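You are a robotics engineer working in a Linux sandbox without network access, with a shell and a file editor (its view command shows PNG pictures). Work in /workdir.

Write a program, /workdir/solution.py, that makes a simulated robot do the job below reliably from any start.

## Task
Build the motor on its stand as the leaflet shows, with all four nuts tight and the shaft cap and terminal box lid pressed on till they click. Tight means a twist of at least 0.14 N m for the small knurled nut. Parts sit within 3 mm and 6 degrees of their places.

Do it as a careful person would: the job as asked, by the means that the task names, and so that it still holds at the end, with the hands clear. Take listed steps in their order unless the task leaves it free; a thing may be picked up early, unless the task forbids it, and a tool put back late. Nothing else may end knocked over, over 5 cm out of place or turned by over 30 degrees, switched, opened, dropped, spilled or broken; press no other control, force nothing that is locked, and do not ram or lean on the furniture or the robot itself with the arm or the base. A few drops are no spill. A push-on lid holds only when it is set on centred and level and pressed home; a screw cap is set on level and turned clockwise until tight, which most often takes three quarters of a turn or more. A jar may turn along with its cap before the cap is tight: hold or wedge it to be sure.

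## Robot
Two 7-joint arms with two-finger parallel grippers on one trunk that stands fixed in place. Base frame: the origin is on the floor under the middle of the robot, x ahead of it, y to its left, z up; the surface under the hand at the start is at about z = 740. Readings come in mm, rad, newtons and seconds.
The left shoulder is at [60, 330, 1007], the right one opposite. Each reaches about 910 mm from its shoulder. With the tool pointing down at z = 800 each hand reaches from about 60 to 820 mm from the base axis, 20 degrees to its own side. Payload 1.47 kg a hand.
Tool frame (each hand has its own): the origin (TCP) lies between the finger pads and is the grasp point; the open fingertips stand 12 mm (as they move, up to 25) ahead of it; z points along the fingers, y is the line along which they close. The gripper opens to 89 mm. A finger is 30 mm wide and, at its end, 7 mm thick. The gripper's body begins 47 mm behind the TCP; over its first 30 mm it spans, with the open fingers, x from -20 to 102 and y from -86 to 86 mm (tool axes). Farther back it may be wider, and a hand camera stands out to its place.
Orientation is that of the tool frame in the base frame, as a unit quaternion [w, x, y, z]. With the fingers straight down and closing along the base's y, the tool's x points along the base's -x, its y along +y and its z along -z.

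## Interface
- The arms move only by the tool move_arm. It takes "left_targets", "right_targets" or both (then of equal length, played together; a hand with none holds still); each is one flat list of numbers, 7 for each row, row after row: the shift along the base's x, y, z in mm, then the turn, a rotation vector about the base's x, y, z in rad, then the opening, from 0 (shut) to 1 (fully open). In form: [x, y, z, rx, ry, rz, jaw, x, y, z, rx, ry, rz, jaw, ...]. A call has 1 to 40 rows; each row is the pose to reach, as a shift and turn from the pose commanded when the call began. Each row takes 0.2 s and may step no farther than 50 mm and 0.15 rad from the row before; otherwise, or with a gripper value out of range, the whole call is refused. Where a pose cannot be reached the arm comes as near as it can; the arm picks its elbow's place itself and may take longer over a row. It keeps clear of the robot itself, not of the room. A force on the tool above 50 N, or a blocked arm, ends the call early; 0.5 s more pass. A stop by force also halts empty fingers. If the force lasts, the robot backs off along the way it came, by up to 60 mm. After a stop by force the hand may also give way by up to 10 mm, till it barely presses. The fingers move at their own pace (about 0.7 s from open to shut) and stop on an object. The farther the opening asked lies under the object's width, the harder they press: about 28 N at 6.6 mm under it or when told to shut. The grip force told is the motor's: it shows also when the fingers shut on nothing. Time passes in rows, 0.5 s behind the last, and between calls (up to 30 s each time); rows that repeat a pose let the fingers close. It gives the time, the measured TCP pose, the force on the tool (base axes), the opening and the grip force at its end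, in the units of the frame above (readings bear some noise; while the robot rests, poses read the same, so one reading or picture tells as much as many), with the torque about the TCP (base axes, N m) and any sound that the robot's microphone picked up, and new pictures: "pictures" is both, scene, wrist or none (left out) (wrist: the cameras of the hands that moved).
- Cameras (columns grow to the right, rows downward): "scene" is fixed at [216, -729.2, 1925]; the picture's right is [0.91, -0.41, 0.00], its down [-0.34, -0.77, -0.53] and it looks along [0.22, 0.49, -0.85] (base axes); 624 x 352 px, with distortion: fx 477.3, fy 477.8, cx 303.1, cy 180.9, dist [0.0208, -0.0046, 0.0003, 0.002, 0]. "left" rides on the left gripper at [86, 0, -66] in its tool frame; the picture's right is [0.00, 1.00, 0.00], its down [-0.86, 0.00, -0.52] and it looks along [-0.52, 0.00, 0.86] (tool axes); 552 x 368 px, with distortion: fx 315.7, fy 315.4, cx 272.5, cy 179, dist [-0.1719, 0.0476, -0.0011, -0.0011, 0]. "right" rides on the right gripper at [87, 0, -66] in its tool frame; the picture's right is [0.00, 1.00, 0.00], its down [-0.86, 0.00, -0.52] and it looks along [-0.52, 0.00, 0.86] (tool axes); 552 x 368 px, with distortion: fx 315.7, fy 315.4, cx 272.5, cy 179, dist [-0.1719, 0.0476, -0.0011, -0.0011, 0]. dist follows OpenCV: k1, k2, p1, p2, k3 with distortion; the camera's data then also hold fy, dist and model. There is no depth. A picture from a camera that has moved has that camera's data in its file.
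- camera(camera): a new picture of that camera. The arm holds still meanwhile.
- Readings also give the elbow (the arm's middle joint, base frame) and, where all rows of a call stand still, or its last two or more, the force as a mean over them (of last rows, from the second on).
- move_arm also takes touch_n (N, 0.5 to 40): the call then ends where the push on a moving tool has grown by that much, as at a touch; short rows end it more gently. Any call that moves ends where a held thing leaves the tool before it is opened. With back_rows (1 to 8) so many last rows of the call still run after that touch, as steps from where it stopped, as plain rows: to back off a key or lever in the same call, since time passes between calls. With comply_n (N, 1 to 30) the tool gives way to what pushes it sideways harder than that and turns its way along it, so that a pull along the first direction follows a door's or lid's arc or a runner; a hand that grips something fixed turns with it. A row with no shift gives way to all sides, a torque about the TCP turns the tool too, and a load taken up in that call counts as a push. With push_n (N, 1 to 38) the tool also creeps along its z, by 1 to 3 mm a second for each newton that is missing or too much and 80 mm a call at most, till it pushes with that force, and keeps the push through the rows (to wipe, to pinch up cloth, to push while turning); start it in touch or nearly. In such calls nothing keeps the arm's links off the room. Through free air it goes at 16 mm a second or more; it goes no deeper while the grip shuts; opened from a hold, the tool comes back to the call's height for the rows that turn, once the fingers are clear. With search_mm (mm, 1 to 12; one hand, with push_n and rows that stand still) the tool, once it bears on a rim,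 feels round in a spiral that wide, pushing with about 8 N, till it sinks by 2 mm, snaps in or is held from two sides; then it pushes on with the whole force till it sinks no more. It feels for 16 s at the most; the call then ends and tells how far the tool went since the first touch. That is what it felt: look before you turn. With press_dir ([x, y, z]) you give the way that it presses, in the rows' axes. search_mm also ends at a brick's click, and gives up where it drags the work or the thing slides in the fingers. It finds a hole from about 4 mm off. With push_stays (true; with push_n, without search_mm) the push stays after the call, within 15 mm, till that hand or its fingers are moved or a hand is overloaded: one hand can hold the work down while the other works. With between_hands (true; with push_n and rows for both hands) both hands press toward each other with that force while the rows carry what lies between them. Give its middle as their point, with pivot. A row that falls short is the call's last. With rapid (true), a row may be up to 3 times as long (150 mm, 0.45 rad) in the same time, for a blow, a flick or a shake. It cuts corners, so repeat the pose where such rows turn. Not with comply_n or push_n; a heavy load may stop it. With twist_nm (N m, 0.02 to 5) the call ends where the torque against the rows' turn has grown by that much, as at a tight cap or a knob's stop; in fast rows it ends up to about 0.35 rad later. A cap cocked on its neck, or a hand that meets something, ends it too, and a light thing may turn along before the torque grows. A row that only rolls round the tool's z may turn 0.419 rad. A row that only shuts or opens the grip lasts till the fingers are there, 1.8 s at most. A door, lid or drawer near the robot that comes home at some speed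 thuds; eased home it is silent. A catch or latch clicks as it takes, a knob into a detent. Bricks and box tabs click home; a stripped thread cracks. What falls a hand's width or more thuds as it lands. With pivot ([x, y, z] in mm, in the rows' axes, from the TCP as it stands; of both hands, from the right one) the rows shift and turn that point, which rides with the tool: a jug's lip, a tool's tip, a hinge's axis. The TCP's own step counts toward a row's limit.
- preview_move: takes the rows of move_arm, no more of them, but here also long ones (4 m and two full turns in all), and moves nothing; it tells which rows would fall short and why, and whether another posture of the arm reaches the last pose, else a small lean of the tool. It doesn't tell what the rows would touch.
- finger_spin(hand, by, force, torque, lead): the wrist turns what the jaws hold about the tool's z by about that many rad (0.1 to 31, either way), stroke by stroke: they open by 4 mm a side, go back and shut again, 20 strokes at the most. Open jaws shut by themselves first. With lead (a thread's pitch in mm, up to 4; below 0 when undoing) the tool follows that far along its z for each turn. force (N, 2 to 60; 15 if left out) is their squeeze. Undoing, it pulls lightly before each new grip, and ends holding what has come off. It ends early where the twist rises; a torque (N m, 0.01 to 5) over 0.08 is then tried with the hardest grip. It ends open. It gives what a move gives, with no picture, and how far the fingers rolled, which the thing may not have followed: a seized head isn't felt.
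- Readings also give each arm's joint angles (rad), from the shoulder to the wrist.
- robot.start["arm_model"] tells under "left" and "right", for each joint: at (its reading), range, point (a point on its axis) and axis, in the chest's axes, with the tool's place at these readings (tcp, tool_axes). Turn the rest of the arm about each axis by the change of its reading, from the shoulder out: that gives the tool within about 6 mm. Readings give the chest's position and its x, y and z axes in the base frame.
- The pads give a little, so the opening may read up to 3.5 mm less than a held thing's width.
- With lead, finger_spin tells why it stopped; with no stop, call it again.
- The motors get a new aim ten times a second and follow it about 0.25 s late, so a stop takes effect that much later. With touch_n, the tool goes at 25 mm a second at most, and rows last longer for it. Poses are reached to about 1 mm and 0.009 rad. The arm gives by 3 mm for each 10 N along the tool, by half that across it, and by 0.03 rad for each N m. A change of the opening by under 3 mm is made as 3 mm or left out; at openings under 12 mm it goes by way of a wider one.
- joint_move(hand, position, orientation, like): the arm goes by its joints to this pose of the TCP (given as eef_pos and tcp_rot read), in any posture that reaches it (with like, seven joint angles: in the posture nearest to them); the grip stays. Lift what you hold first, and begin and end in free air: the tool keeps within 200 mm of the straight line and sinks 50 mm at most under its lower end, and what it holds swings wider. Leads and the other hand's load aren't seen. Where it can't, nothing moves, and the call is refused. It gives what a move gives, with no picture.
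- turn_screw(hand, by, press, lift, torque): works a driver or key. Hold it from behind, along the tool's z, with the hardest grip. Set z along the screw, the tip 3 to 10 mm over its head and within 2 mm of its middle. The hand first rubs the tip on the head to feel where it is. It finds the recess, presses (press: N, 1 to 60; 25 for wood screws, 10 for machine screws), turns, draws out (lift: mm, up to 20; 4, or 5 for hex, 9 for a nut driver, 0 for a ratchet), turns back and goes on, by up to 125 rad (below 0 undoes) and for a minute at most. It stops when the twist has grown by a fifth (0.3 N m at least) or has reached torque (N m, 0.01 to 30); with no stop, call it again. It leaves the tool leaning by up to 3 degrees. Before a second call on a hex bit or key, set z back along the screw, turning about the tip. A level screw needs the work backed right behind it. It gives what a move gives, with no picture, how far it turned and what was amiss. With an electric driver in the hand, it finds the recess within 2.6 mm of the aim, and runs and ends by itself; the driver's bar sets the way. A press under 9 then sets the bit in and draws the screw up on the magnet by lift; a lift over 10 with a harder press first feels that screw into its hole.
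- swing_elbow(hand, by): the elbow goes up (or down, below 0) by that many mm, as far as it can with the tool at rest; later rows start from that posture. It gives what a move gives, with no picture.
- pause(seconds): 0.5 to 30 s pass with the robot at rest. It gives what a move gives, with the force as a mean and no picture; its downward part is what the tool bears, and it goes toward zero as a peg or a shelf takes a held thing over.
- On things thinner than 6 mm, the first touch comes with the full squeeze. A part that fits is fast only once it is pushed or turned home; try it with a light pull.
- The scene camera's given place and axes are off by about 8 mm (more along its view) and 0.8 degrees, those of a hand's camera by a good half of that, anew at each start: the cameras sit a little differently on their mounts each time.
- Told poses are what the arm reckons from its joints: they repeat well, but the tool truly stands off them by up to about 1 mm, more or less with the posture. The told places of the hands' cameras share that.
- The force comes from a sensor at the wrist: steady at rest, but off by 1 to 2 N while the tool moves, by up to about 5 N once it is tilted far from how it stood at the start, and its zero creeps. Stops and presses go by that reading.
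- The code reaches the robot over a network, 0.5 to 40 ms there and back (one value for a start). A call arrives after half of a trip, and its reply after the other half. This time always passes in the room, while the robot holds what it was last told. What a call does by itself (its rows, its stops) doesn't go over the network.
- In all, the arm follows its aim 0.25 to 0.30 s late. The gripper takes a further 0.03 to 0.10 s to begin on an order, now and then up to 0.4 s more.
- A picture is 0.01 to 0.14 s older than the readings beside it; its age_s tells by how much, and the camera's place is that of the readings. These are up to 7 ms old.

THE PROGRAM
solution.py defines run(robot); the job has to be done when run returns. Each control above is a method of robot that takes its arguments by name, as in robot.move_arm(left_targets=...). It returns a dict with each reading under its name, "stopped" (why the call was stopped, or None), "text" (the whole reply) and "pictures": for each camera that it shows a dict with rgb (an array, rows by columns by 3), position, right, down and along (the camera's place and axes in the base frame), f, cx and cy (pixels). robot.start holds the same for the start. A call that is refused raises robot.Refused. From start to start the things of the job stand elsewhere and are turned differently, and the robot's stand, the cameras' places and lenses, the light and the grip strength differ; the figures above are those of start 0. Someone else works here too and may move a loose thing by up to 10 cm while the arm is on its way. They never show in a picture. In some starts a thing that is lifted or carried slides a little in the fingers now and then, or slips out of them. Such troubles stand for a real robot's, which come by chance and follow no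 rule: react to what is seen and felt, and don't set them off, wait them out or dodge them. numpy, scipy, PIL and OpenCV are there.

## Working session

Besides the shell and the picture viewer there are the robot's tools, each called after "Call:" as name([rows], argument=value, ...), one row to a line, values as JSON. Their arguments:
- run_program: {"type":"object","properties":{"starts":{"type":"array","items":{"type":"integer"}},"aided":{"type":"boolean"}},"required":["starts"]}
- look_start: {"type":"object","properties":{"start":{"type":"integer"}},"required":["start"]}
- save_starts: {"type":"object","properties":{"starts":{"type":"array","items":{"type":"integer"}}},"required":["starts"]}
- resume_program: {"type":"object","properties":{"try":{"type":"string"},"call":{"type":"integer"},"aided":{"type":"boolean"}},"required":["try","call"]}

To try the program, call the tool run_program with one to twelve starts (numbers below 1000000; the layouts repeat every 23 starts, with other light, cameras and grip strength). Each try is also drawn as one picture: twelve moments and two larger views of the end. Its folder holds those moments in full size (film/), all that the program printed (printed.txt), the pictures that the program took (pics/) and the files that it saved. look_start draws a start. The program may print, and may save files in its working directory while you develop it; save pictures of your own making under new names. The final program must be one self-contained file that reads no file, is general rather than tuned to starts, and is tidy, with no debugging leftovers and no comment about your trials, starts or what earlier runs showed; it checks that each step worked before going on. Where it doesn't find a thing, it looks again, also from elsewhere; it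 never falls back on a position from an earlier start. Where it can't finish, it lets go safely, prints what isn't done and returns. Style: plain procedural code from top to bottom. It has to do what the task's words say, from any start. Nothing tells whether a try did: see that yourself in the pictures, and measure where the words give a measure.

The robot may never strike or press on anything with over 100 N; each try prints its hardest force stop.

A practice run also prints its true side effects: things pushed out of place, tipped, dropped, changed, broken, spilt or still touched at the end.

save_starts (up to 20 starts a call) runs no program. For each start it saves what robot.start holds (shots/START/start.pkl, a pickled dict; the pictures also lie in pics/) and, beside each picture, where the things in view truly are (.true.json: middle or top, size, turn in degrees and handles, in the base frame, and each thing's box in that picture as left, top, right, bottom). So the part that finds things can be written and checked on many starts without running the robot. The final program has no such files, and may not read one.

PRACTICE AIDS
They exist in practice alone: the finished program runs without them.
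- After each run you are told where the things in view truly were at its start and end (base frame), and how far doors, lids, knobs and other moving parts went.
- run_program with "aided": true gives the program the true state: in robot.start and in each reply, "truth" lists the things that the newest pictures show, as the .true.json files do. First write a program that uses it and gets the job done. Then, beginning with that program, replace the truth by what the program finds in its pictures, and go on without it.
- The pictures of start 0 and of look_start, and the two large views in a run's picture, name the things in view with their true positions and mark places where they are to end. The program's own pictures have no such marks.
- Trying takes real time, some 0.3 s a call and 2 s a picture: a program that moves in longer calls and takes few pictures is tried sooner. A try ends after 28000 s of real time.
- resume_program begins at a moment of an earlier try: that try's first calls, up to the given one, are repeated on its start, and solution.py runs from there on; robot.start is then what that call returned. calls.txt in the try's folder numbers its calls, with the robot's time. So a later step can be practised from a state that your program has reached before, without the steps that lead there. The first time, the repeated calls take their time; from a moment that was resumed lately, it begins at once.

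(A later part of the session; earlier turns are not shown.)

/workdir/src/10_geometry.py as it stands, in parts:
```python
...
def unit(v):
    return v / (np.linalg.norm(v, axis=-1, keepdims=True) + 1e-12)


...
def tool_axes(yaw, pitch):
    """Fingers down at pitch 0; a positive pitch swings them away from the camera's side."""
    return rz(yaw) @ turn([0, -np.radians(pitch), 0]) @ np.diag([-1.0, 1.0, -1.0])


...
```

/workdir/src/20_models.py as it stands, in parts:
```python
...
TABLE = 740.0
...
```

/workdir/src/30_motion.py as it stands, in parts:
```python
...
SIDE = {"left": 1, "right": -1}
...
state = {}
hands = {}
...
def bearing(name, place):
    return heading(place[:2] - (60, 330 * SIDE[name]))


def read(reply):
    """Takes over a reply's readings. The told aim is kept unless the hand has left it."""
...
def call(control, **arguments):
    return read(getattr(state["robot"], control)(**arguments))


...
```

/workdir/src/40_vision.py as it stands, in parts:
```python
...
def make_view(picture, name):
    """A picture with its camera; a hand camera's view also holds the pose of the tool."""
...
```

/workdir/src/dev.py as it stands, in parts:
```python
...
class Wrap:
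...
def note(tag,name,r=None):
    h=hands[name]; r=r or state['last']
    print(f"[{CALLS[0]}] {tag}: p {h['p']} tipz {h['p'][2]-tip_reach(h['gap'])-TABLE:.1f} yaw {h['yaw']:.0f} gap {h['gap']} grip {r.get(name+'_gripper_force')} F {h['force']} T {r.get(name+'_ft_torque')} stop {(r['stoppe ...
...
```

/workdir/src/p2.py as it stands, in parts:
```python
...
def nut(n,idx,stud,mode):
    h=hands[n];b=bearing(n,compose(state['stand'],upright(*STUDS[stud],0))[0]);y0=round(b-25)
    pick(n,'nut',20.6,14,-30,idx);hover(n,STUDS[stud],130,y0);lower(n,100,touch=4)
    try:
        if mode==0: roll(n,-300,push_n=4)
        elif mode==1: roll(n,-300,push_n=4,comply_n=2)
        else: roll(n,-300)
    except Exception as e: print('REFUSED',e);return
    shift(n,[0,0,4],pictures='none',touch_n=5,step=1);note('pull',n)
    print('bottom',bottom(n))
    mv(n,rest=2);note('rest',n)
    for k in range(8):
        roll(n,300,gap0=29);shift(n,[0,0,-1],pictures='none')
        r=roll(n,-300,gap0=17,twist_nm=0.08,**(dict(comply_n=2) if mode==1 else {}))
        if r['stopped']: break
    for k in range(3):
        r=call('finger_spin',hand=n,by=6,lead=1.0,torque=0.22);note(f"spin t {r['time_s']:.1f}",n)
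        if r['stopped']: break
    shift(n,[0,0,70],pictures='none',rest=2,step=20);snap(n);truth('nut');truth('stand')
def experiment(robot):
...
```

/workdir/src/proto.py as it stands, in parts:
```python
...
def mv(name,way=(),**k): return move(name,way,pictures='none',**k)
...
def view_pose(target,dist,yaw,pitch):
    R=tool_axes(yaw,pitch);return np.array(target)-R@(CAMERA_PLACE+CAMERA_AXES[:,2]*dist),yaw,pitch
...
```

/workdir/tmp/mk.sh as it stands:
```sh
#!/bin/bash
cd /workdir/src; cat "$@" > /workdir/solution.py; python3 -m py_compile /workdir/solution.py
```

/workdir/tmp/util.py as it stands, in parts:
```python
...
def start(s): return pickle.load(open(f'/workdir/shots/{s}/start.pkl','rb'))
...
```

```bash
cd /workdir/src; python3 - <<'E'
s=open('p2.py').read()
i=s.index('SURVEY=')
s=s[:i]+'''
def stretch(name,place,yaw,pitch):
    z=tool_axes(yaw,pitch)[:,2];d=place-247*z-(60,330*SIDE[name],1007)
    return np.linalg.norm(d-76*unit(d-(d@z)*z))
def look_pose(name,target,distance,rel,pitch):
    best=None
    for r in range(20,341,10):
        for p in range(-30,26,5):
            w=view_pose(target,distance,bearing(name,target)+SIDE[name]*r,p)
            rr=SIDE[name]*(w[1]-bearing(name,w[0]))
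            cost=abs(r-rel)+3*abs(p-pitch)+20*max(0,stretch(name,*w)-625)+20*max(0,TABLE+195-w[0][2])+20*max(0,20-rr,rr-340)
            if best is None or cost<best[0]: best=cost,w
    return best[1]
def home(name):
    p=np.array([400,SIDE[name]*420.,1060]);h=hands[name];yaw=SIDE[name]*50
    x,y,z,w=Rotation.from_matrix(tool_axes(yaw,0)).as_quat()
    call('joint_move',hand=name,position=p.tolist(),orientation=[w,x,y,z],like=[0.25,-0.3,0,2.1,0,1.3,-2.5])
def survey_run(robot):
    for n in SIDE: hands[n]=dict(offset=np.zeros(3),aim=tool_axes(0,0),yaw=0.,pitch=0.,jaw=1.,mount=(np.zeros(3),np.eye(3)))
    read(robot.start);log=[];out=open('log.txt','w');t0=time.time()
    def shot(n,tag,w):
        if w is not None: r=mv(n,[w],rest=1,step=48);print(n,tag,np.round(w[0]),round(w[1]),w[2],round(stretch(n,*w)),np.round(hands[n]['p']-w[0]),hands[n]['joints'],r['time_s'],file=out)
        r=state['robot'].camera(camera=n);make_view(r['pictures'][n],n);h=hands[n]
        log.append(dict(tag=tag,name=n,pic=r['pictures'][n],gap=h['gap'],joints=h['joints'],p=h['p'],truth=r.get('truth')))
    T=[t for t in robot.start['truth'] if 'stand' in t['name']][0];S=np.array(T['centre'])*[1,1,0]+[0,0,740]
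    for n in SIDE: home(n);print(n,hands[n]['joints'],hands[n]['yaw'],state['last']['time_s'],file=out)
    for n in('right','left'):
        s=SIDE[n]
        shot(n,'first',look_pose(n,np.array([570,s*40,740.]),450,30,-12))
        for rel,pitch in((30,-10),(100,0),(180,0),(260,0)): shot(n,'stand',look_pose(n,S+[0,0,55],240,rel,pitch))
        mv(n,[(hands[n]['p']+[-40,0,100],hands[n]['yaw'],0)])
        for (dx,dy),rel,pitch in(((-60,220),150,-15),((120,230),30,-10),((0,380),30,-20)): shot(n,'survey',look_pose(n,S+[dx,s*dy,0],400,rel,pitch))
        home(n)
    r=state['robot'].camera(camera='scene');log.append(dict(tag='scene',name='scene',pic=r['pictures']['scene'],truth=r.get('truth')))
    pickle.dump(log,open('log.pkl','wb'));print('wall',round(t0),round(time.time()-t0))
def run(robot):
    state['robot']=Wrap(robot)
    if robot.start['time_s']>1: experiment(robot)
    else: survey_run(robot)
'''
s=s.replace('''    for k in range(3):
        r=call('finger_spin',hand=n,by=6''','''    mv(n,rest=2);note('rest',n)
    if mode!=1:
        for k in range(2):
            y=h['yaw'];mv(n,[(h['p'],y-a,0) for a in range(2,42,2)],gap=0,twist_nm=0.1,rest=0);note(f"slow {h['yaw']-y:.1f}",n);mv(n,rest=2);note('rest',n)
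    for k in range(3):
        r=call('finger_spin',hand=n,by=6''')
open('p2.py','w').write(s)
E
../tmp/mk.sh [0-4]*.py dev.py proto.py p2.py
```

```text
(no output)
```

Call:
resume_program(try="010_start10", call=129, aided=true)

```text
start 10: the program ran to its end; ended at 836 s after 189 calls; force stops 0; side effects: none; picture: runs/013_start10/film.png
truly, at the start (base frame, mm): motor flange stand middle [479.0, -13.0, 798.0], turned -91.0 degrees; preload washer middle [311.0, 98.0, 759.0], turned -81.0 degrees; ball bearing middle [341.0, 280.0, 744.0], turned -140.0 degrees; fan motor stator middle [468.0, 342.0, 762.0], turned -82.0 degrees; cage rotor middle [521.0, 184.0, 822.0], turned -110.0 degrees; brass spacer middle [318.0, 186.0, 744.0], turned -53.0 degrees; ball bearing middle [378.0, 203.0, 744.0], turned -46.0 degrees; rear end shield middle [331.0, -19.0, 757.0], turned -28.0 degrees; shaft seal middle [414.0, -262.0, 744.0], turned 68.0 degrees; cooling fan middle [587.0, -203.0, 752.0], turned -108.0 degrees; run capacitor middle [661.0, 280.0, 771.0], turned -110.0 degrees; small knurled nut middle [619.0, 39.0, 750.0], turned 8.0 degrees; small knurled nut middle [442.0, -316.0, 750.0], turned -29.0 degrees; small knurled nut middle [547.0, -317.0, 750.0], turned 54.0 degrees; small knurled nut middle [372.0, -198.0, 750.0], turned -138.0 degrees; shaft cap middle [559.0, -420.0, 747.0], turned -39.0 degrees
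truly, at the end (base frame, mm): motor flange stand middle [478.0, -14.0, 798.0], turned -90.0 degrees; fan motor stator middle [478.0, -11.0, 814.0], turned -90.0 degrees; rear end shield middle [478.0, -12.0, 841.0], turned -90.0 degrees; cooling fan middle [478.0, -12.0, 882.0], turned -170.0 degrees; run capacitor middle [477.0, 58.0, 819.0], turned -52.0 degrees; small knurled nut middle [510.0, 20.0, 858.0], turned 28.0 degrees; small knurled nut middle [446.0, 20.0, 858.0], turned -76.0 degrees; small knurled nut middle [510.0, -44.0, 858.0], turned 69.0 degrees; small knurled nut middle [446.0, -44.0, 858.0], turned -120.0 degrees; shaft cap middle [478.0, -12.0, 902.0], turned -107.0 degrees; terminal box lid middle [478.0, -90.0, 818.0], turned -90.0 degrees; short stepped mandrel middle [460.0, 520.0, 793.0], turned -90.0 degrees; rotor holder middle [521.0, 184.0, 765.0], turned -110.0 degrees
[1.0, 0.0, 0.0005], [0.0, 1.0, 0.0002], [-0.0005, -0.0002, 1.0]] ['stopped', 'text', 'time_s', 'chest position', 'chest axes', 'truth', 'pictures']
[287] open: p [479.72 -10.6  920.59] tipz 155.7 yaw -91 gap 23.7 grip 0.0 F [ 0.6 -0.1  0.2] T [0.02, 0.08, 0.0] stop  
   truth cap in stand frame [  0.2    0.84 162.01] z [155. 170.] tilt 0 yaw -16.7
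CHECKPOINT cap 289
lid at [602.63 -61.8  740.  ] was [602. -62. 740.] q 0.72
[293] down: p [603.33 -62.04 770.81] tipz 8.6 yaw -76 gap 52.8 grip 0.1 F [ 0.7 -0.2  0. ] T [0.04, 0.11, -0.02] stop  
[294] grip: p [603.23 -61.94 771.11] tipz 7.9 yaw -76 gap 46.1 grip 27.8 F [ 0.2 -0.3  2.4] T [-0.01, 0.12, -0.01] stop  
lid held [-0.08 -0.27 30.75] was [ 0.2  -0.56 31.11] lean 0.81 q 0.49 stand [477.68 -11.47 739.99] -90.14 0.12
  residual [-0.06  0.34 -1.11]
[298] lower part z 74.1: p [478.39 -89.65 844.84] tipz 81.7 yaw -90 gap 46.1 grip 27.4 F [ 0.4 -1.5 -0.7] T [0.46, 0.08, 0.01] stop stopped in row 9 (righ heard: snap
[299] lower part z 73.6: p [477.99 -89.85 844.34] tipz 81.2 yaw -90 gap 46.1 grip 28.3 F [ 0.  -1.6 -0.3] T [0.32, 0.12, 0.02] stop stopped in row 3 (righ 
[300] lower part z 73.4: p [477.89 -89.95 844.14] tipz 81.0 yaw -90 gap 46.1 grip 27.4 F [ 0.1 -0.3  0.3] T [0.13, 0.12, 0.0] stop stopped in row 4 (righ 
[301] lower part z 73.3: p [477.89 -89.65 844.04] tipz 80.9 yaw -90 gap 46.1 grip 27.8 F [ 0.3 -1.   0.9] T [0.1, 0.19, -0.01] stop stopped in row 4 (righ 
[302] open: p [477.89 -89.65 843.94] tipz 81.6 yaw -90 gap 51.9 grip 0.1 F [ 0.9 -0.2  0.2] T [0.04, 0.15, -0.01] stop  
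   truth lid in stand frame [78.53  0.51 78.01] z [70. 86.] tilt 0 yaw 0.1
CHECKPOINT lid 304
capacitor at [663.46 280.82 740.  ] was [661. 280. 740.] q 0.94
[309] down: p [663.47 280.2  799.19] tipz 35.1 yaw 30 gap 38.4 grip 0.1 F [-0.9  0.   0. ] T [0.0, -0.15, 0.0] stop  
[310] grip: p [663.47 280.2  799.19] tipz 34.5 yaw 30 gap 29.5 grip 28.1 F [-0.5  0.1  0.4] T [-0.02, -0.12, 0.01] stop  
capacitor held [ 1.08  0.02 57.63] was [ 0.04  0.63 59.19] lean 0.35 q 0.81 stand [478.11 -11.19 739.99] -90.33 0.18
  residual [-0.02 -0.1   0.45]
[314] lower part z 49.4: p [478.62  58.24 847.07] tipz 82.4 yaw 89 gap 29.5 grip 27.7 F [-0.9  0.3  1.6] T [-0.05, -0.08, 0.01] stop stopped in row 13 (lef 
[315] open: p [478.92  59.34 846.97] tipz 82.7 yaw 89 gap 35.6 grip 0.1 F [-0.9  0.2 -0.2] T [-0.03, -0.16, 0.0] stop  
   truth capacitor in stand frame [-69.18  -1.51  79.01] z [ 48. 111.] tilt 0 yaw 38.3
wall 1798390954.3976014
```

```bash
cd /workdir/runs; cut -c1-250 013_start10/printed.txt
```

```text
wall 1798389582.2621577
nut at [ 547.97 -317.54  740.  ] was [ 547. -317.  740.] q 0.83
[135] down: p [ 547.74 -316.96  779.27] tipz 14.5 yaw -30 gap 28.8 grip 0.1 F [ 0.3 -0.2 -0.4] T [0.02, 0.06, 0.0] stop  
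[136] grip: p [ 547.84 -316.96  779.37] tipz 14.4 yaw -30 gap 20.9 grip 27.6 F [ 0.4 -0.5  0.5] T [0.03, 0.02, 0.0] stop  
nut held [-0.53 -0.11 38.54] was [-0.39 -0.37 39.37] lean 1.34 q 0.71 stand [477.58 -11.21 739.99] -89.92 0.63
  residual [ 0.69  0.5  -0.09]
[140] lower part z 114.8: p [509.88 -42.81 893.33] tipz 128.3 yaw 7 gap 20.4 grip 28.2 F [ 0.5 -0.2  0.6] T [0.01, 0.09, 0.01] stop stopped in row 6 (righ 
[141] roll -300 t 442.7 j7 2.41: p [508.38 -42.01 892.53] tipz 127.5 yaw -293 gap 20.0 grip 27.8 F [-2.1 -1.1  2.2] T [0.03, 0.22, 0.02] stop  
[142] pull: p [508.48 -42.01 892.53] tipz 127.5 yaw -293 gap 20.0 grip 28.4 F [-3.6 -0.2 -0.8] T [0.01, 0.13, -0.02] stop stopped in row 4 (righ 
bottom 114.0
[143] rest: p [508.48 -42.01 892.53] tipz 127.5 yaw -293 gap 20.0 grip 27.5 F [-3.4 -0.1 -0.9] T [0.0, 0.14, 0.0] stop  
[144] roll 300 t 448.8 j7 -2.66: p [509.48 -42.01 892.93] tipz 128.2 yaw 7 gap 29.3 grip 0.0 F [ 0.1  0.  -0.3] T [-0.01, 0.01, 0.0] stop  
[146] roll -300 t 455.1 j7 2.40: p [508.58 -42.21 890.93] tipz 125.9 yaw -293 gap 20.0 grip 17.1 F [-3.6 -0.3  0.1] T [0.03, 0.2, -0.01] stop  
[147] roll 300 t 459.8 j7 -2.65: p [509.88 -42.11 891.33] tipz 126.6 yaw 7 gap 29.5 grip 0.0 F [ 0.5 -0.1  0.1] T [0.0, 0.08, 0.01] stop  
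[149] roll -300 t 465.3 j7 2.41: p [508.28 -43.11 889.53] tipz 124.5 yaw -293 gap 20.0 grip 16.9 F [-4.6 -2.5  0.2] T [-0.11, 0.08, 0.03] stop  
[150] roll 300 t 469.3 j7 -2.66: p [509.38 -42.31 890.83] tipz 126.1 yaw 7 gap 29.5 grip 0.0 F [0.2 0.2 0. ] T [-0.02, 0.03, 0.0] stop  
[152] roll -300 t 474.8 j7 2.41: p [507.88 -43.41 888.63] tipz 123.6 yaw -293 gap 20.0 grip 17.2 F [-4.5 -2.   0.4] T [-0.05, 0.2, 0.02] stop  
[153] roll 300 t 478.7 j7 -2.65: p [509.28 -42.31 889.03] tipz 124.3 yaw 7 gap 29.5 grip 0.0 F [ 0.2  0.2 -0.1] T [-0.02, 0.03, 0.0] stop  
[155] roll -300 t 483.6 j7 2.41: p [508.18 -43.11 887.23] tipz 122.2 yaw -293 gap 20.0 grip 16.4 F [-5.5 -2.6  0. ] T [-0.17, 0.05, 0.03] stop  
[156] roll 300 t 487.7 j7 -2.65: p [509.48 -42.01 888.23] tipz 123.5 yaw 7 gap 29.5 grip 0.0 F [ 0.2  0.4 -0.2] T [-0.06, 0.04, 0.0] stop  
[158] roll -300 t 493.2 j7 2.41: p [508.18 -42.91 886.43] tipz 121.4 yaw -293 gap 20.0 grip 16.8 F [-2.1 -1.2 -0.2] T [0.01, 0.12, 0.02] stop  
[159] roll 300 t 496.8 j7 -2.65: p [509.08 -42.41 887.33] tipz 122.6 yaw 7 gap 29.5 grip 0.1 F [ 0.3 -0.3  0.2] T [0.05, 0.05, 0.0] stop  
[161] roll -300 t 502.0 j7 2.41: p [508.38 -43.01 885.53] tipz 120.5 yaw -293 gap 20.0 grip 16.9 F [-4.4 -1.6  0. ] T [0.01, 0.18, 0.01] stop  
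[162] roll 300 t 506.0 j7 -2.64: p [510.18 -42.11 886.73] tipz 122.0 yaw 7 gap 29.5 grip 0.1 F [0.5 0.4 0.4] T [-0.04, 0.04, -0.01] stop  
[164] roll -300 t 509.8 j7 -0.33: p [508.68 -41.91 885.03] tipz 120.0 yaw -130 gap 20.0 grip 17.1 F [1.  1.2 0.2] T [-0.06, -0.02, -0.03] stop stopped in row 9 (righ 
[165] rest: p [508.68 -41.91 885.03] tipz 120.0 yaw -130 gap 20.0 grip 16.7 F [1.9 2.2 0.1] T [-0.04, -0.02, 0.01] stop  
[166] slow -1.4: p [508.68 -42.01 884.93] tipz 119.9 yaw -131 gap 20.0 grip 27.0 F [0.7 0.7 0.5] T [-0.04, 0.06, -0.04] stop stopped in row 3 (righ 
[167] rest: p [508.68 -42.01 884.93] tipz 119.9 yaw -131 gap 20.0 grip 28.2 F [0.5 0.5 0.1] T [-0.03, 0.04, -0.03] stop  
[168] slow -0.8: p [508.58 -42.01 884.93] tipz 119.9 yaw -132 gap 20.0 grip 27.7 F [ 1.6  0.9 -0.1] T [0.01, 0.17, -0.05] stop stopped in row 3 (righ 
[169] rest: p [508.58 -42.01 884.93] tipz 119.9 yaw -132 gap 20.0 grip 28.4 F [0.8 0.6 0. ] T [-0.04, 0.14, -0.01] stop  
[170] spin t 525.3: p [508.98 -42.21 884.93] tipz 120.3 yaw -147 gap 31.2 grip 0.0 F [0.5 0.4 0.1] T [-0.05, 0.07, 0.0] stop the twist at the wrist fingers rolled: 0.175 | strokes: 2 | stopped: the twist at the wrist rose to the torque asked for
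   truth nut in stand frame [-31.25 -32.54 118.01] z [108. 129.] tilt 0 yaw 13.9
   truth nut in stand frame [ 31.84  32.37 118.01] z [108. 129.] tilt 0 yaw 158.9
   truth stand in stand frame [ 1.79 -0.58 58.01] z [  0. 117.] tilt 0 yaw -0.1
wall 1798389977.7824395
nut at [ 372.53 -198.25  740.  ] was [ 372. -198.  740.] q 0.84
[176] down: p [ 372.39 -198.46  779.08] tipz 14.3 yaw -30 gap 28.4 grip 0.0 F [0.6 0.  0.3] T [0.0, 0.08, 0.01] stop  
[177] grip: p [ 372.49 -198.26  778.78] tipz 13.8 yaw -30 gap 20.0 grip 27.9 F [0.6 0.5 0.2] T [-0.03, 0.05, 0.01] stop  
nut held [-0.06 -0.06 38.09] was [ 0.12 -0.02 38.78] lean 0.89 q 0.7 stand [478.26 -11.6  739.99] -90.05 0.62
  residual [-0.11  0.3  -0.21]
[181] lower part z 114.6: p [446.74 -43.23 892.67] tipz 127.7 yaw 12 gap 20.0 grip 28.2 F [0.6 0.1 0.2] T [-0.03, 0.1, 0.01] stop stopped in row 6 (righ 
[182] roll -300 t 545.8 j7 2.48: p [444.74 -41.63 891.57] tipz 126.6 yaw -288 gap 20.0 grip 28.2 F [3.2 2.  3.5] T [0.08, 0.04, 0.02] stop  
[183] pull: p [444.74 -41.73 891.57] tipz 126.6 yaw -288 gap 20.0 grip 27.6 F [ 3.9  2.2 -1. ] T [0.03, 0.05, 0.02] stop stopped in row 4 (righ 
bottom 113.5
[184] rest: p [444.84 -41.73 891.57] tipz 126.6 yaw -288 gap 20.0 grip 27.9 F [ 5.5  4.1 -2.3] T [0.12, -0.05, -0.01] stop  
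[185] roll 300 t 552.1 j7 -2.71: p [443.34 -43.23 891.87] tipz 127.2 yaw 12 gap 29.3 grip 0.0 F [ 0.8  0.2 -0.1] T [-0.03, 0.12, 0.0] stop  
[187] roll -300 t 557.0 j7 2.50: p [444.24 -44.43 890.07] tipz 125.1 yaw -288 gap 20.9 grip 18.2 F [-0.7 -2.2 -0.2] T [-0.09, 0.12, 0.02] stop  
[188] roll 300 t 560.5 j7 -2.69: p [444.84 -43.03 890.97] tipz 126.2 yaw 12 gap 28.8 grip 0.1 F [ 0.6  0.  -0.2] T [0.01, 0.1, 0.01] stop  
[190] roll -300 t 565.4 j7 2.51: p [444.34 -43.23 888.87] tipz 123.9 yaw -288 gap 20.9 grip 18.2 F [2.6 1.  0. ] T [0.03, 0.06, 0.02] stop  
[191] roll 300 t 568.9 j7 -2.67: p [443.24 -42.83 890.17] tipz 125.5 yaw 12 gap 29.3 grip 0.0 F [ 0.5  0.3 -0.1] T [-0.04, 0.08, 0.0] stop  
[193] roll -300 t 573.8 j7 2.52: p [443.94 -44.33 888.27] tipz 123.3 yaw -288 gap 20.0 grip 18.3 F [-1.7 -2.4  0. ] T [-0.06, 0.08, 0.02] stop  
[194] roll 300 t 577.4 j7 -2.65: p [445.14 -43.63 888.87] tipz 124.2 yaw 12 gap 29.5 grip 0.1 F [ 0.5  0.2 -0.1] T [-0.03, 0.08, 0.0] stop  
[196] roll -300 t 582.6 j7 2.52: p [444.44 -43.13 887.57] tipz 122.6 yaw -288 gap 20.9 grip 18.3 F [ 1.7  1.  -0.1] T [0.02, 0.12, -0.02] stop  
[197] roll 300 t 586.2 j7 -2.65: p [443.84 -43.53 888.37] tipz 123.6 yaw 12 gap 28.8 grip 0.0 F [ 0.6  0.  -0.1] T [0.0, 0.08, 0.0] stop  
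[199] roll -300 t 592.0 j7 2.53: p [444.14 -44.03 887.07] tipz 122.1 yaw -288 gap 20.9 grip 17.5 F [-0.9 -2.2  0. ] T [-0.06, 0.07, 0.0] stop  
[200] roll 300 t 595.5 j7 -2.65: p [445.44 -43.63 887.97] tipz 123.3 yaw 12 gap 29.3 grip 0.2 F [ 0.8  0.2 -0.3] T [-0.03, 0.13, 0.01] stop  
[202] roll -300 t 600.4 j7 2.53: p [444.44 -43.13 886.07] tipz 121.1 yaw -288 gap 20.0 grip 16.7 F [ 1.5  3.3 -0.2] T [0.07, 0.17, 0.03] stop  
[203] roll 300 t 604.0 j7 -2.63: p [443.54 -43.73 886.67] tipz 122.0 yaw 12 gap 29.5 grip 0.1 F [0.5 0.1 0.3] T [-0.02, 0.07, 0.0] stop  
[205] roll -300 t 606.8 j7 -1.46: p [444.24 -43.53 885.57] tipz 120.6 yaw -54 gap 20.0 grip 16.3 F [1.8 0.2 0. ] T [-0.01, 0.16, 0.0] stop stopped in row 6 (righ 
[206] rest: p [444.24 -43.53 885.57] tipz 120.6 yaw -54 gap 20.0 grip 17.2 F [ 1.4 -0.5 -0.1] T [0.02, 0.08, 0.01] stop  
[207] spin t 619.6: p [443.94 -43.73 885.37] tipz 120.8 yaw -83 gap 31.2 grip 0.1 F [ 0.4 -0.1  0.1] T [0.02, 0.06, 0.0] stop the twist at the wrist fingers rolled: 0.349 | strokes: 2 | stopped: the twist at the wrist rose to the torque asked for
   truth nut in stand frame [-31.58 -33.28 118.01] z [108. 129.] tilt 0 yaw 14.0
   truth nut in stand frame [ 31.37  30.77 118.01] z [108. 129.] tilt 0 yaw 159.0
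   truth nut in stand frame [ 32.42 -33.23 118.01] z [108. 129.] tilt 0 yaw -30.0
   truth stand in stand frame [ 1.4  -1.26 58.01] z [  0. 117.] tilt 0 yaw 0.0
wall 1798390318.1257412
nut at [619.31  39.02 740.  ] was [619.  39. 740.] q 0.84
[213] down: p [619.83  38.76 778.17] tipz 13.4 yaw -30 gap 28.8 grip 0.1 F [0.8 0.1 0.1] T [0.0, 0.12, 0.0] stop  
[214] grip: p [620.03  38.56 778.17] tipz 13.2 yaw -30 gap 20.0 grip 27.4 F [0.9 0.1 0.3] T [-0.01, 0.08, 0.0] stop  
nut held [ 0.86 -0.13 37.53] was [ 0.84 -0.04 38.17] lean 1.44 q 0.67 stand [477.22 -11.23 739.99] -90.01 0.57
  residual [ 0.74 -0.28 -0.04]
[218] lower part z 114.8: p [510.27  21.2  892.38] tipz 127.4 yaw 13 gap 20.0 grip 27.6 F [ 0.9 -0.4  0.7] T [0.04, 0.13, 0.02] stop stopped in row 6 (righ 
[219] roll -300 t 638.4 j7 2.47: p [508.37  23.4  891.18] tipz 126.2 yaw -287 gap 20.0 grip 27.8 F [-2.   2.  -1.3] T [0.12, 0.24, 0.0] stop  
[220] pull: p [508.37  23.4  891.18] tipz 126.2 yaw -287 gap 20.0 grip 28.5 F [-0.9  2.  -0.5] T [0.04, 0.11, -0.02] stop stopped in row 4 (righ 
bottom 113.7
[221] rest: p [508.27  23.4  891.18] tipz 126.2 yaw -287 gap 20.0 grip 27.9 F [-2.3  1.9  0.1] T [0.07, 0.25, -0.01] stop  
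[222] roll 300 t 644.5 j7 -2.49: p [510.87  21.1  890.98] tipz 126.3 yaw 13 gap 29.3 grip 0.0 F [ 0.8 -0.2  0.2] T [0.03, 0.13, -0.01] stop  
[224] roll -300 t 650.5 j7 2.48: p [508.27  22.2  889.18] tipz 124.2 yaw -287 gap 20.0 grip 17.2 F [-3.2 -0.5  0.2] T [0.05, 0.24, 0.02] stop  
[225] roll 300 t 654.1 j7 -2.49: p [509.57  22.2  890.98] tipz 126.3 yaw 13 gap 29.5 grip 0.0 F [0.6 0.3 0.8] T [-0.03, 0.1, 0.0] stop  
[227] roll -300 t 659.4 j7 2.48: p [508.07  21.9  888.38] tipz 123.4 yaw -287 gap 20.0 grip 17.0 F [-3.5 -0.7  0.4] T [0.1, 0.22, 0.01] stop  
[228] roll 300 t 663.3 j7 -2.48: p [510.67  21.4  889.68] tipz 125.0 yaw 13 gap 29.5 grip 0.0 F [0.4 0.1 0. ] T [-0.01, 0.07, -0.01] stop  
[230] roll -300 t 669.4 j7 2.48: p [507.97  21.9  887.58] tipz 122.6 yaw -287 gap 20.0 grip 17.4 F [-3.2 -0.8  0.2] T [0.06, 0.21, 0.01] stop  
[231] roll 300 t 673.0 j7 -2.49: p [510.77  22.   888.08] tipz 123.4 yaw 13 gap 29.5 grip 0.0 F [0.6 0.2 0.5] T [-0.01, 0.1, 0.0] stop  
[233] roll -300 t 678.0 j7 2.47: p [508.27  21.9  886.38] tipz 121.4 yaw -287 gap 20.0 grip 16.6 F [-4.  -0.5  0.3] T [0.07, 0.23, 0.01] stop  
[234] roll 300 t 682.1 j7 -2.48: p [510.67  21.6  887.18] tipz 122.5 yaw 13 gap 29.5 grip 0.0 F [ 0.7 -0.1  0.1] T [0.02, 0.1, 0.02] stop  
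[236] roll -300 t 687.5 j7 2.48: p [508.07  21.7  885.28] tipz 120.3 yaw -288 gap 20.0 grip 16.9 F [-4.  -1.2  0.1] T [0.04, 0.27, 0.02] stop  
[237] roll 300 t 691.5 j7 -2.47: p [510.17  21.8  886.48] tipz 121.8 yaw 12 gap 29.5 grip 0.1 F [ 0.2  0.  -0.3] T [0.01, 0.04, -0.01] stop  
[239] roll -300 t 697.6 j7 2.48: p [507.97  21.7  884.48] tipz 119.5 yaw -288 gap 20.0 grip 16.6 F [-4.  -0.8  0. ] T [0.01, 0.26, 0.01] stop  
[240] roll 300 t 701.5 j7 -2.46: p [510.97  22.   885.98] tipz 121.3 yaw 12 gap 29.5 grip 0.1 F [0.2 0.3 0.1] T [-0.04, 0.03, -0.01] stop  
[242] roll -300 t 705.8 j7 0.05: p [507.37  20.8  883.88] tipz 118.9 yaw -140 gap 20.0 grip 14.8 F [3.3 2.6 0.1] T [0.04, 0.02, -0.12] stop stopped in row 10 (rig 
[243] rest: p [507.37  20.7  883.88] tipz 118.9 yaw -140 gap 20.0 grip 16.2 F [3.6 1.9 0.1] T [0.04, 0.05, -0.01] stop  
[244] slow -1.6: p [507.17  20.5  883.88] tipz 118.9 yaw -142 gap 20.0 grip 27.8 F [ 0.3 -0.1  0.1] T [0.06, 0.09, -0.09] stop stopped in row 3 (righ 
[245] rest: p [507.17  20.5  883.88] tipz 118.9 yaw -142 gap 20.0 grip 27.4 F [ 0.5 -0.3  0. ] T [0.06, 0.11, -0.05] stop  
[246] slow -0.2: p [507.17  20.5  883.88] tipz 118.9 yaw -142 gap 20.0 grip 27.9 F [ 0.4  0.  -0.2] T [0.08, 0.1, -0.09] stop stopped in row 2 (righ 
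[247] rest: p [507.17  20.5  883.88] tipz 118.9 yaw -142 gap 20.0 grip 27.7 F [ 0.6 -0.1 -0.1] T [0.04, 0.1, -0.04] stop  
[248] spin t 721.5: p [507.27  20.6  883.98] tipz 119.4 yaw -152 gap 31.2 grip 0.1 F [0.5 0.  0.2] T [0.01, 0.07, -0.01] stop the twist at the wrist fingers rolled: 0.017 | strokes: 2 | stopped: the twist at the wrist rose to the torque asked for
   truth nut in stand frame [-31.24  32.77 118.01] z [108. 129.] tilt 0 yaw 118.0
   truth nut in stand frame [-31.23 -31.23 118.01] z [108. 129.] tilt 0 yaw 14.0
   truth nut in stand frame [ 32.76  32.78 118.01] z [108. 129.] tilt 0 yaw 159.0
   truth nut in stand frame [ 32.77 -31.22 118.01] z [108. 129.] tilt 0 yaw -30.0
   truth stand in stand frame [ 2.77  0.78 58.01] z [  0. 117.] tilt 0 yaw 0.0
wall 1798390698.3559723
CHECKPOINT nuts 250
seal at [ 414.56 -262.42  740.  ] was [ 414. -262.  740.] q 0.82
[254] down: p [ 414.75 -262.67  766.28] tipz 1.5 yaw -30 gap 28.4 grip 0.0 F [ 0.7 -0.2  0.3] T [0.03, 0.11, 0.0] stop  
[255] grip: p [ 414.75 -262.77  767.38] tipz 2.4 yaw -30 gap 18.3 grip 4.3 F [ 0.3 -0.1  2. ] T [0.07, 0.08, -0.01] stop  
seal held [-0.48  0.17 27.69] was [ 0.32  0.15 27.38] lean 0.35 q 0.65 stand [476.92 -11.67 739.99] -90.42 0.4
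  residual [0.26 0.74 0.13]
[259] lower part z 118.7: p [477.22 -11.04 886.41] tipz 121.4 yaw -91 gap 20.9 grip 14.5 F [ 1.2 -0.2  0.6] T [-0.01, 0.11, 0.0] stop stopped in row 16 (rig 
[260] open: p [477.12 -10.94 886.41] tipz 121.6 yaw -91 gap 26.7 grip 0.1 F [ 0.7 -0.1  0.1] T [0.01, 0.12, 0.0] stop  
   truth seal in stand frame [  0.33   1.08 123.01] z [119. 127.] tilt 0 yaw 100.4
CHECKPOINT seal 262
fan at [ 588.24 -203.63  740.  ] was [ 587. -203.  740.] q 0.57
[266] down: p [ 587.79 -203.53  781.33] tipz 16.6 yaw -30 gap 29.5 grip 0.1 F [0.5 0.  0.3] T [0.02, 0.07, 0.0] stop  
[267] grip: p [ 587.89 -203.53  781.43] tipz 16.5 yaw -30 gap 21.6 grip 27.8 F [0.8 0.1 0.7] T [0.01, 0.08, 0.0] stop  
fan held [ 0.29 -0.04 40.51] was [-0.41  0.19 41.43] lean 0.31 q 0.74 stand [476.95 -11.45 739.99] -90.4 0.39
  residual [ 0.09  0.3  -0.1 ]
[271] lower part z 131.0: p [477.78 -11.23 911.5 ] tipz 146.5 yaw -91 gap 21.6 grip 27.9 F [ 1.  -0.5  0.7] T [0.02, 0.14, 0.0] stop stopped in row 15 (rig 
[272] open: p [476.98 -11.83 911.5 ] tipz 146.7 yaw -91 gap 27.6 grip 0.1 F [ 0.7 -0.2  0.2] T [0.04, 0.11, -0.01] stop  
   truth fan in stand frame [ -0.46   1.05 142.01] z [129. 155.] tilt 1 yaw -78.6
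CHECKPOINT fan 274
cap at [ 559.87 -420.83  740.  ] was [ 559. -420.  740.] q 0.78
[278] down: p [ 559.71 -421.06  767.76] tipz 2.9 yaw -30 gap 25.6 grip 0.0 F [ 0.5 -0.4  0.3] T [0.06, 0.07, -0.01] stop  
[279] grip: p [ 559.71 -421.06  767.66] tipz 2.7 yaw -30 gap 17.6 grip 27.5 F [ 0.8 -0.2  0.4] T [0.04, 0.12, 0.0] stop  
cap held [-0.63 -0.01 27.51] was [-0.07  0.35 27.66] lean 0.65 q 0.79 stand [477.16 -11.79 739.99] -90.31 0.44
  residual [ 1.14 -0.14 -0.11]
[283] lower part z 155.8: p [478.72 -11.1  923.29] tipz 158.3 yaw -91 gap 17.6 grip 28.2 F [ 0.3 -1.   1. ] T [0.04, 0.11, 0.0] stop stopped in row 9 (righ 
[284] lower part z 154.7: p [478.52 -11.2  922.19] tipz 157.2 yaw -91 gap 17.6 grip 27.9 F [ 0.7 -0.9  0.4] T [0.07, 0.11, 0.01] stop stopped in row 4 (righ heard: snap
[285] lower part z 154.2: p [478.62 -11.   921.69] tipz 156.7 yaw -91 gap 17.6 grip 27.9 F [ 0.2 -0.4 -0.4] T [0.04, 0.15, 0.0] stop stopped in row 4 (righ 
[286] lower part z 153.2: p [479.02 -10.7  920.69] tipz 155.7 yaw -91 gap 17.2 grip 27.8 F [-6.6 -7.2 20.9] T [-0.04, 0.34, 0.04] stop  
er_force: 27.8
right_joint angles: [0.37, 0.232, 0.302, 1.904, -0.08, 1.007, -0.85]
right_elbow: [161.9, -274.0, 1281.0]
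right joints allow a turn about the tool's z of: [4.014, -2.269]
chest position: [-0.5, -0.4, 1007.1]
chest axes: [[1.0, 0.0, 0.0005], [0.0, 1.0, 0.0002], [-0.0005, -0.0002, 1.0]] ['stopped', 'text', 'time_s', 'chest position', 'chest axes', 'truth', 'pictures']
[287] open: p [479.72 -10.6  920.59] tipz 155.7 yaw -91 gap 23.7 grip 0.0 F [ 0.6 -0.1  0.2] T [0.02, 0.08, 0.0] stop  
   truth cap in stand frame [  0.2    0.84 162.01] z [155. 170.] tilt 0 yaw -16.7
CHECKPOINT cap 289
lid at [602.63 -61.8  740.  ] was [602. -62. 740.] q 0.72
[293] down: p [603.33 -62.04 770.81] tipz 8.6 yaw -76 gap 52.8 grip 0.1 F [ 0.7 -0.2  0. ] T [0.04, 0.11, -0.02] stop  
[294] grip: p [603.23 -61.94 771.11] tipz 7.9 yaw -76 gap 46.1 grip 27.8 F [ 0.2 -0.3  2.4] T [-0.01, 0.12, -0.01] stop  
lid held [-0.08 -0.27 30.75] was [ 0.2  -0.56 31.11] lean 0.81 q 0.49 stand [477.68 -11.47 739.99] -90.14 0.12
  residual [-0.06  0.34 -1.11]
[298] lower part z 74.1: p [478.39 -89.65 844.84] tipz 81.7 yaw -90 gap 46.1 grip 27.4 F [ 0.4 -1.5 -0.7] T [0.46, 0.08, 0.01] stop stopped in row 9 (righ heard: snap
[299] lower part z 73.6: p [477.99 -89.85 844.34] tipz 81.2 yaw -90 gap 46.1 grip 28.3 F [ 0.  -1.6 -0.3] T [0.32, 0.12, 0.02] stop stopped in row 3 (righ 
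[300] lower part z 73.4: p [477.89 -89.95 844.14] tipz 81.0 yaw -90 gap 46.1 grip 27.4 F [ 0.1 -0.3  0.3] T [0.13, 0.12, 0.0] stop stopped in row 4 (righ 
[301] lower part z 73.3: p [477.89 -89.65 844.04] tipz 80.9 yaw -90 gap 46.1 grip 27.8 F [ 0.3 -1.   0.9] T [0.1, 0.19, -0.01] stop stopped in row 4 (righ 
[302] open: p [477.89 -89.65 843.94] tipz 81.6 yaw -90 gap 51.9 grip 0.1 F [ 0.9 -0.2  0.2] T [0.04, 0.15, -0.01] stop  
   truth lid in stand frame [78.53  0.51 78.01] z [70. 86.] tilt 0 yaw 0.1
CHECKPOINT lid 304
capacitor at [663.46 280.82 740.  ] was [661. 280. 740.] q 0.94
[309] down: p [663.47 280.2  799.19] tipz 35.1 yaw 30 gap 38.4 grip 0.1 F [-0.9  0.   0. ] T [0.0, -0.15, 0.0] stop  
[310] grip: p [663.47 280.2  799.19] tipz 34.5 yaw 30 gap 29.5 grip 28.1 F [-0.5  0.1  0.4] T [-0.02, -0.12, 0.01] stop  
capacitor held [ 1.08  0.02 57.63] was [ 0.04  0.63 59.19] lean 0.35 q 0.81 stand [478.11 -11.19 739.99] -90.33 0.18
  residual [-0.02 -0.1   0.45]
[314] lower part z 49.4: p [478.62  58.24 847.07] tipz 82.4 yaw 89 gap 29.5 grip 27.7 F [-0.9  0.3  1.6] T [-0.05, -0.08, 0.01] stop stopped in row 13 (lef 
[315] open: p [478.92  59.34 846.97] tipz 82.7 yaw 89 gap 35.6 grip 0.1 F [-0.9  0.2 -0.2] T [-0.03, -0.16, 0.0] stop  
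   truth capacitor in stand frame [-69.18  -1.51  79.01] z [ 48. 111.] tilt 0 yaw 38.3
wall 1798390954.3976014
```

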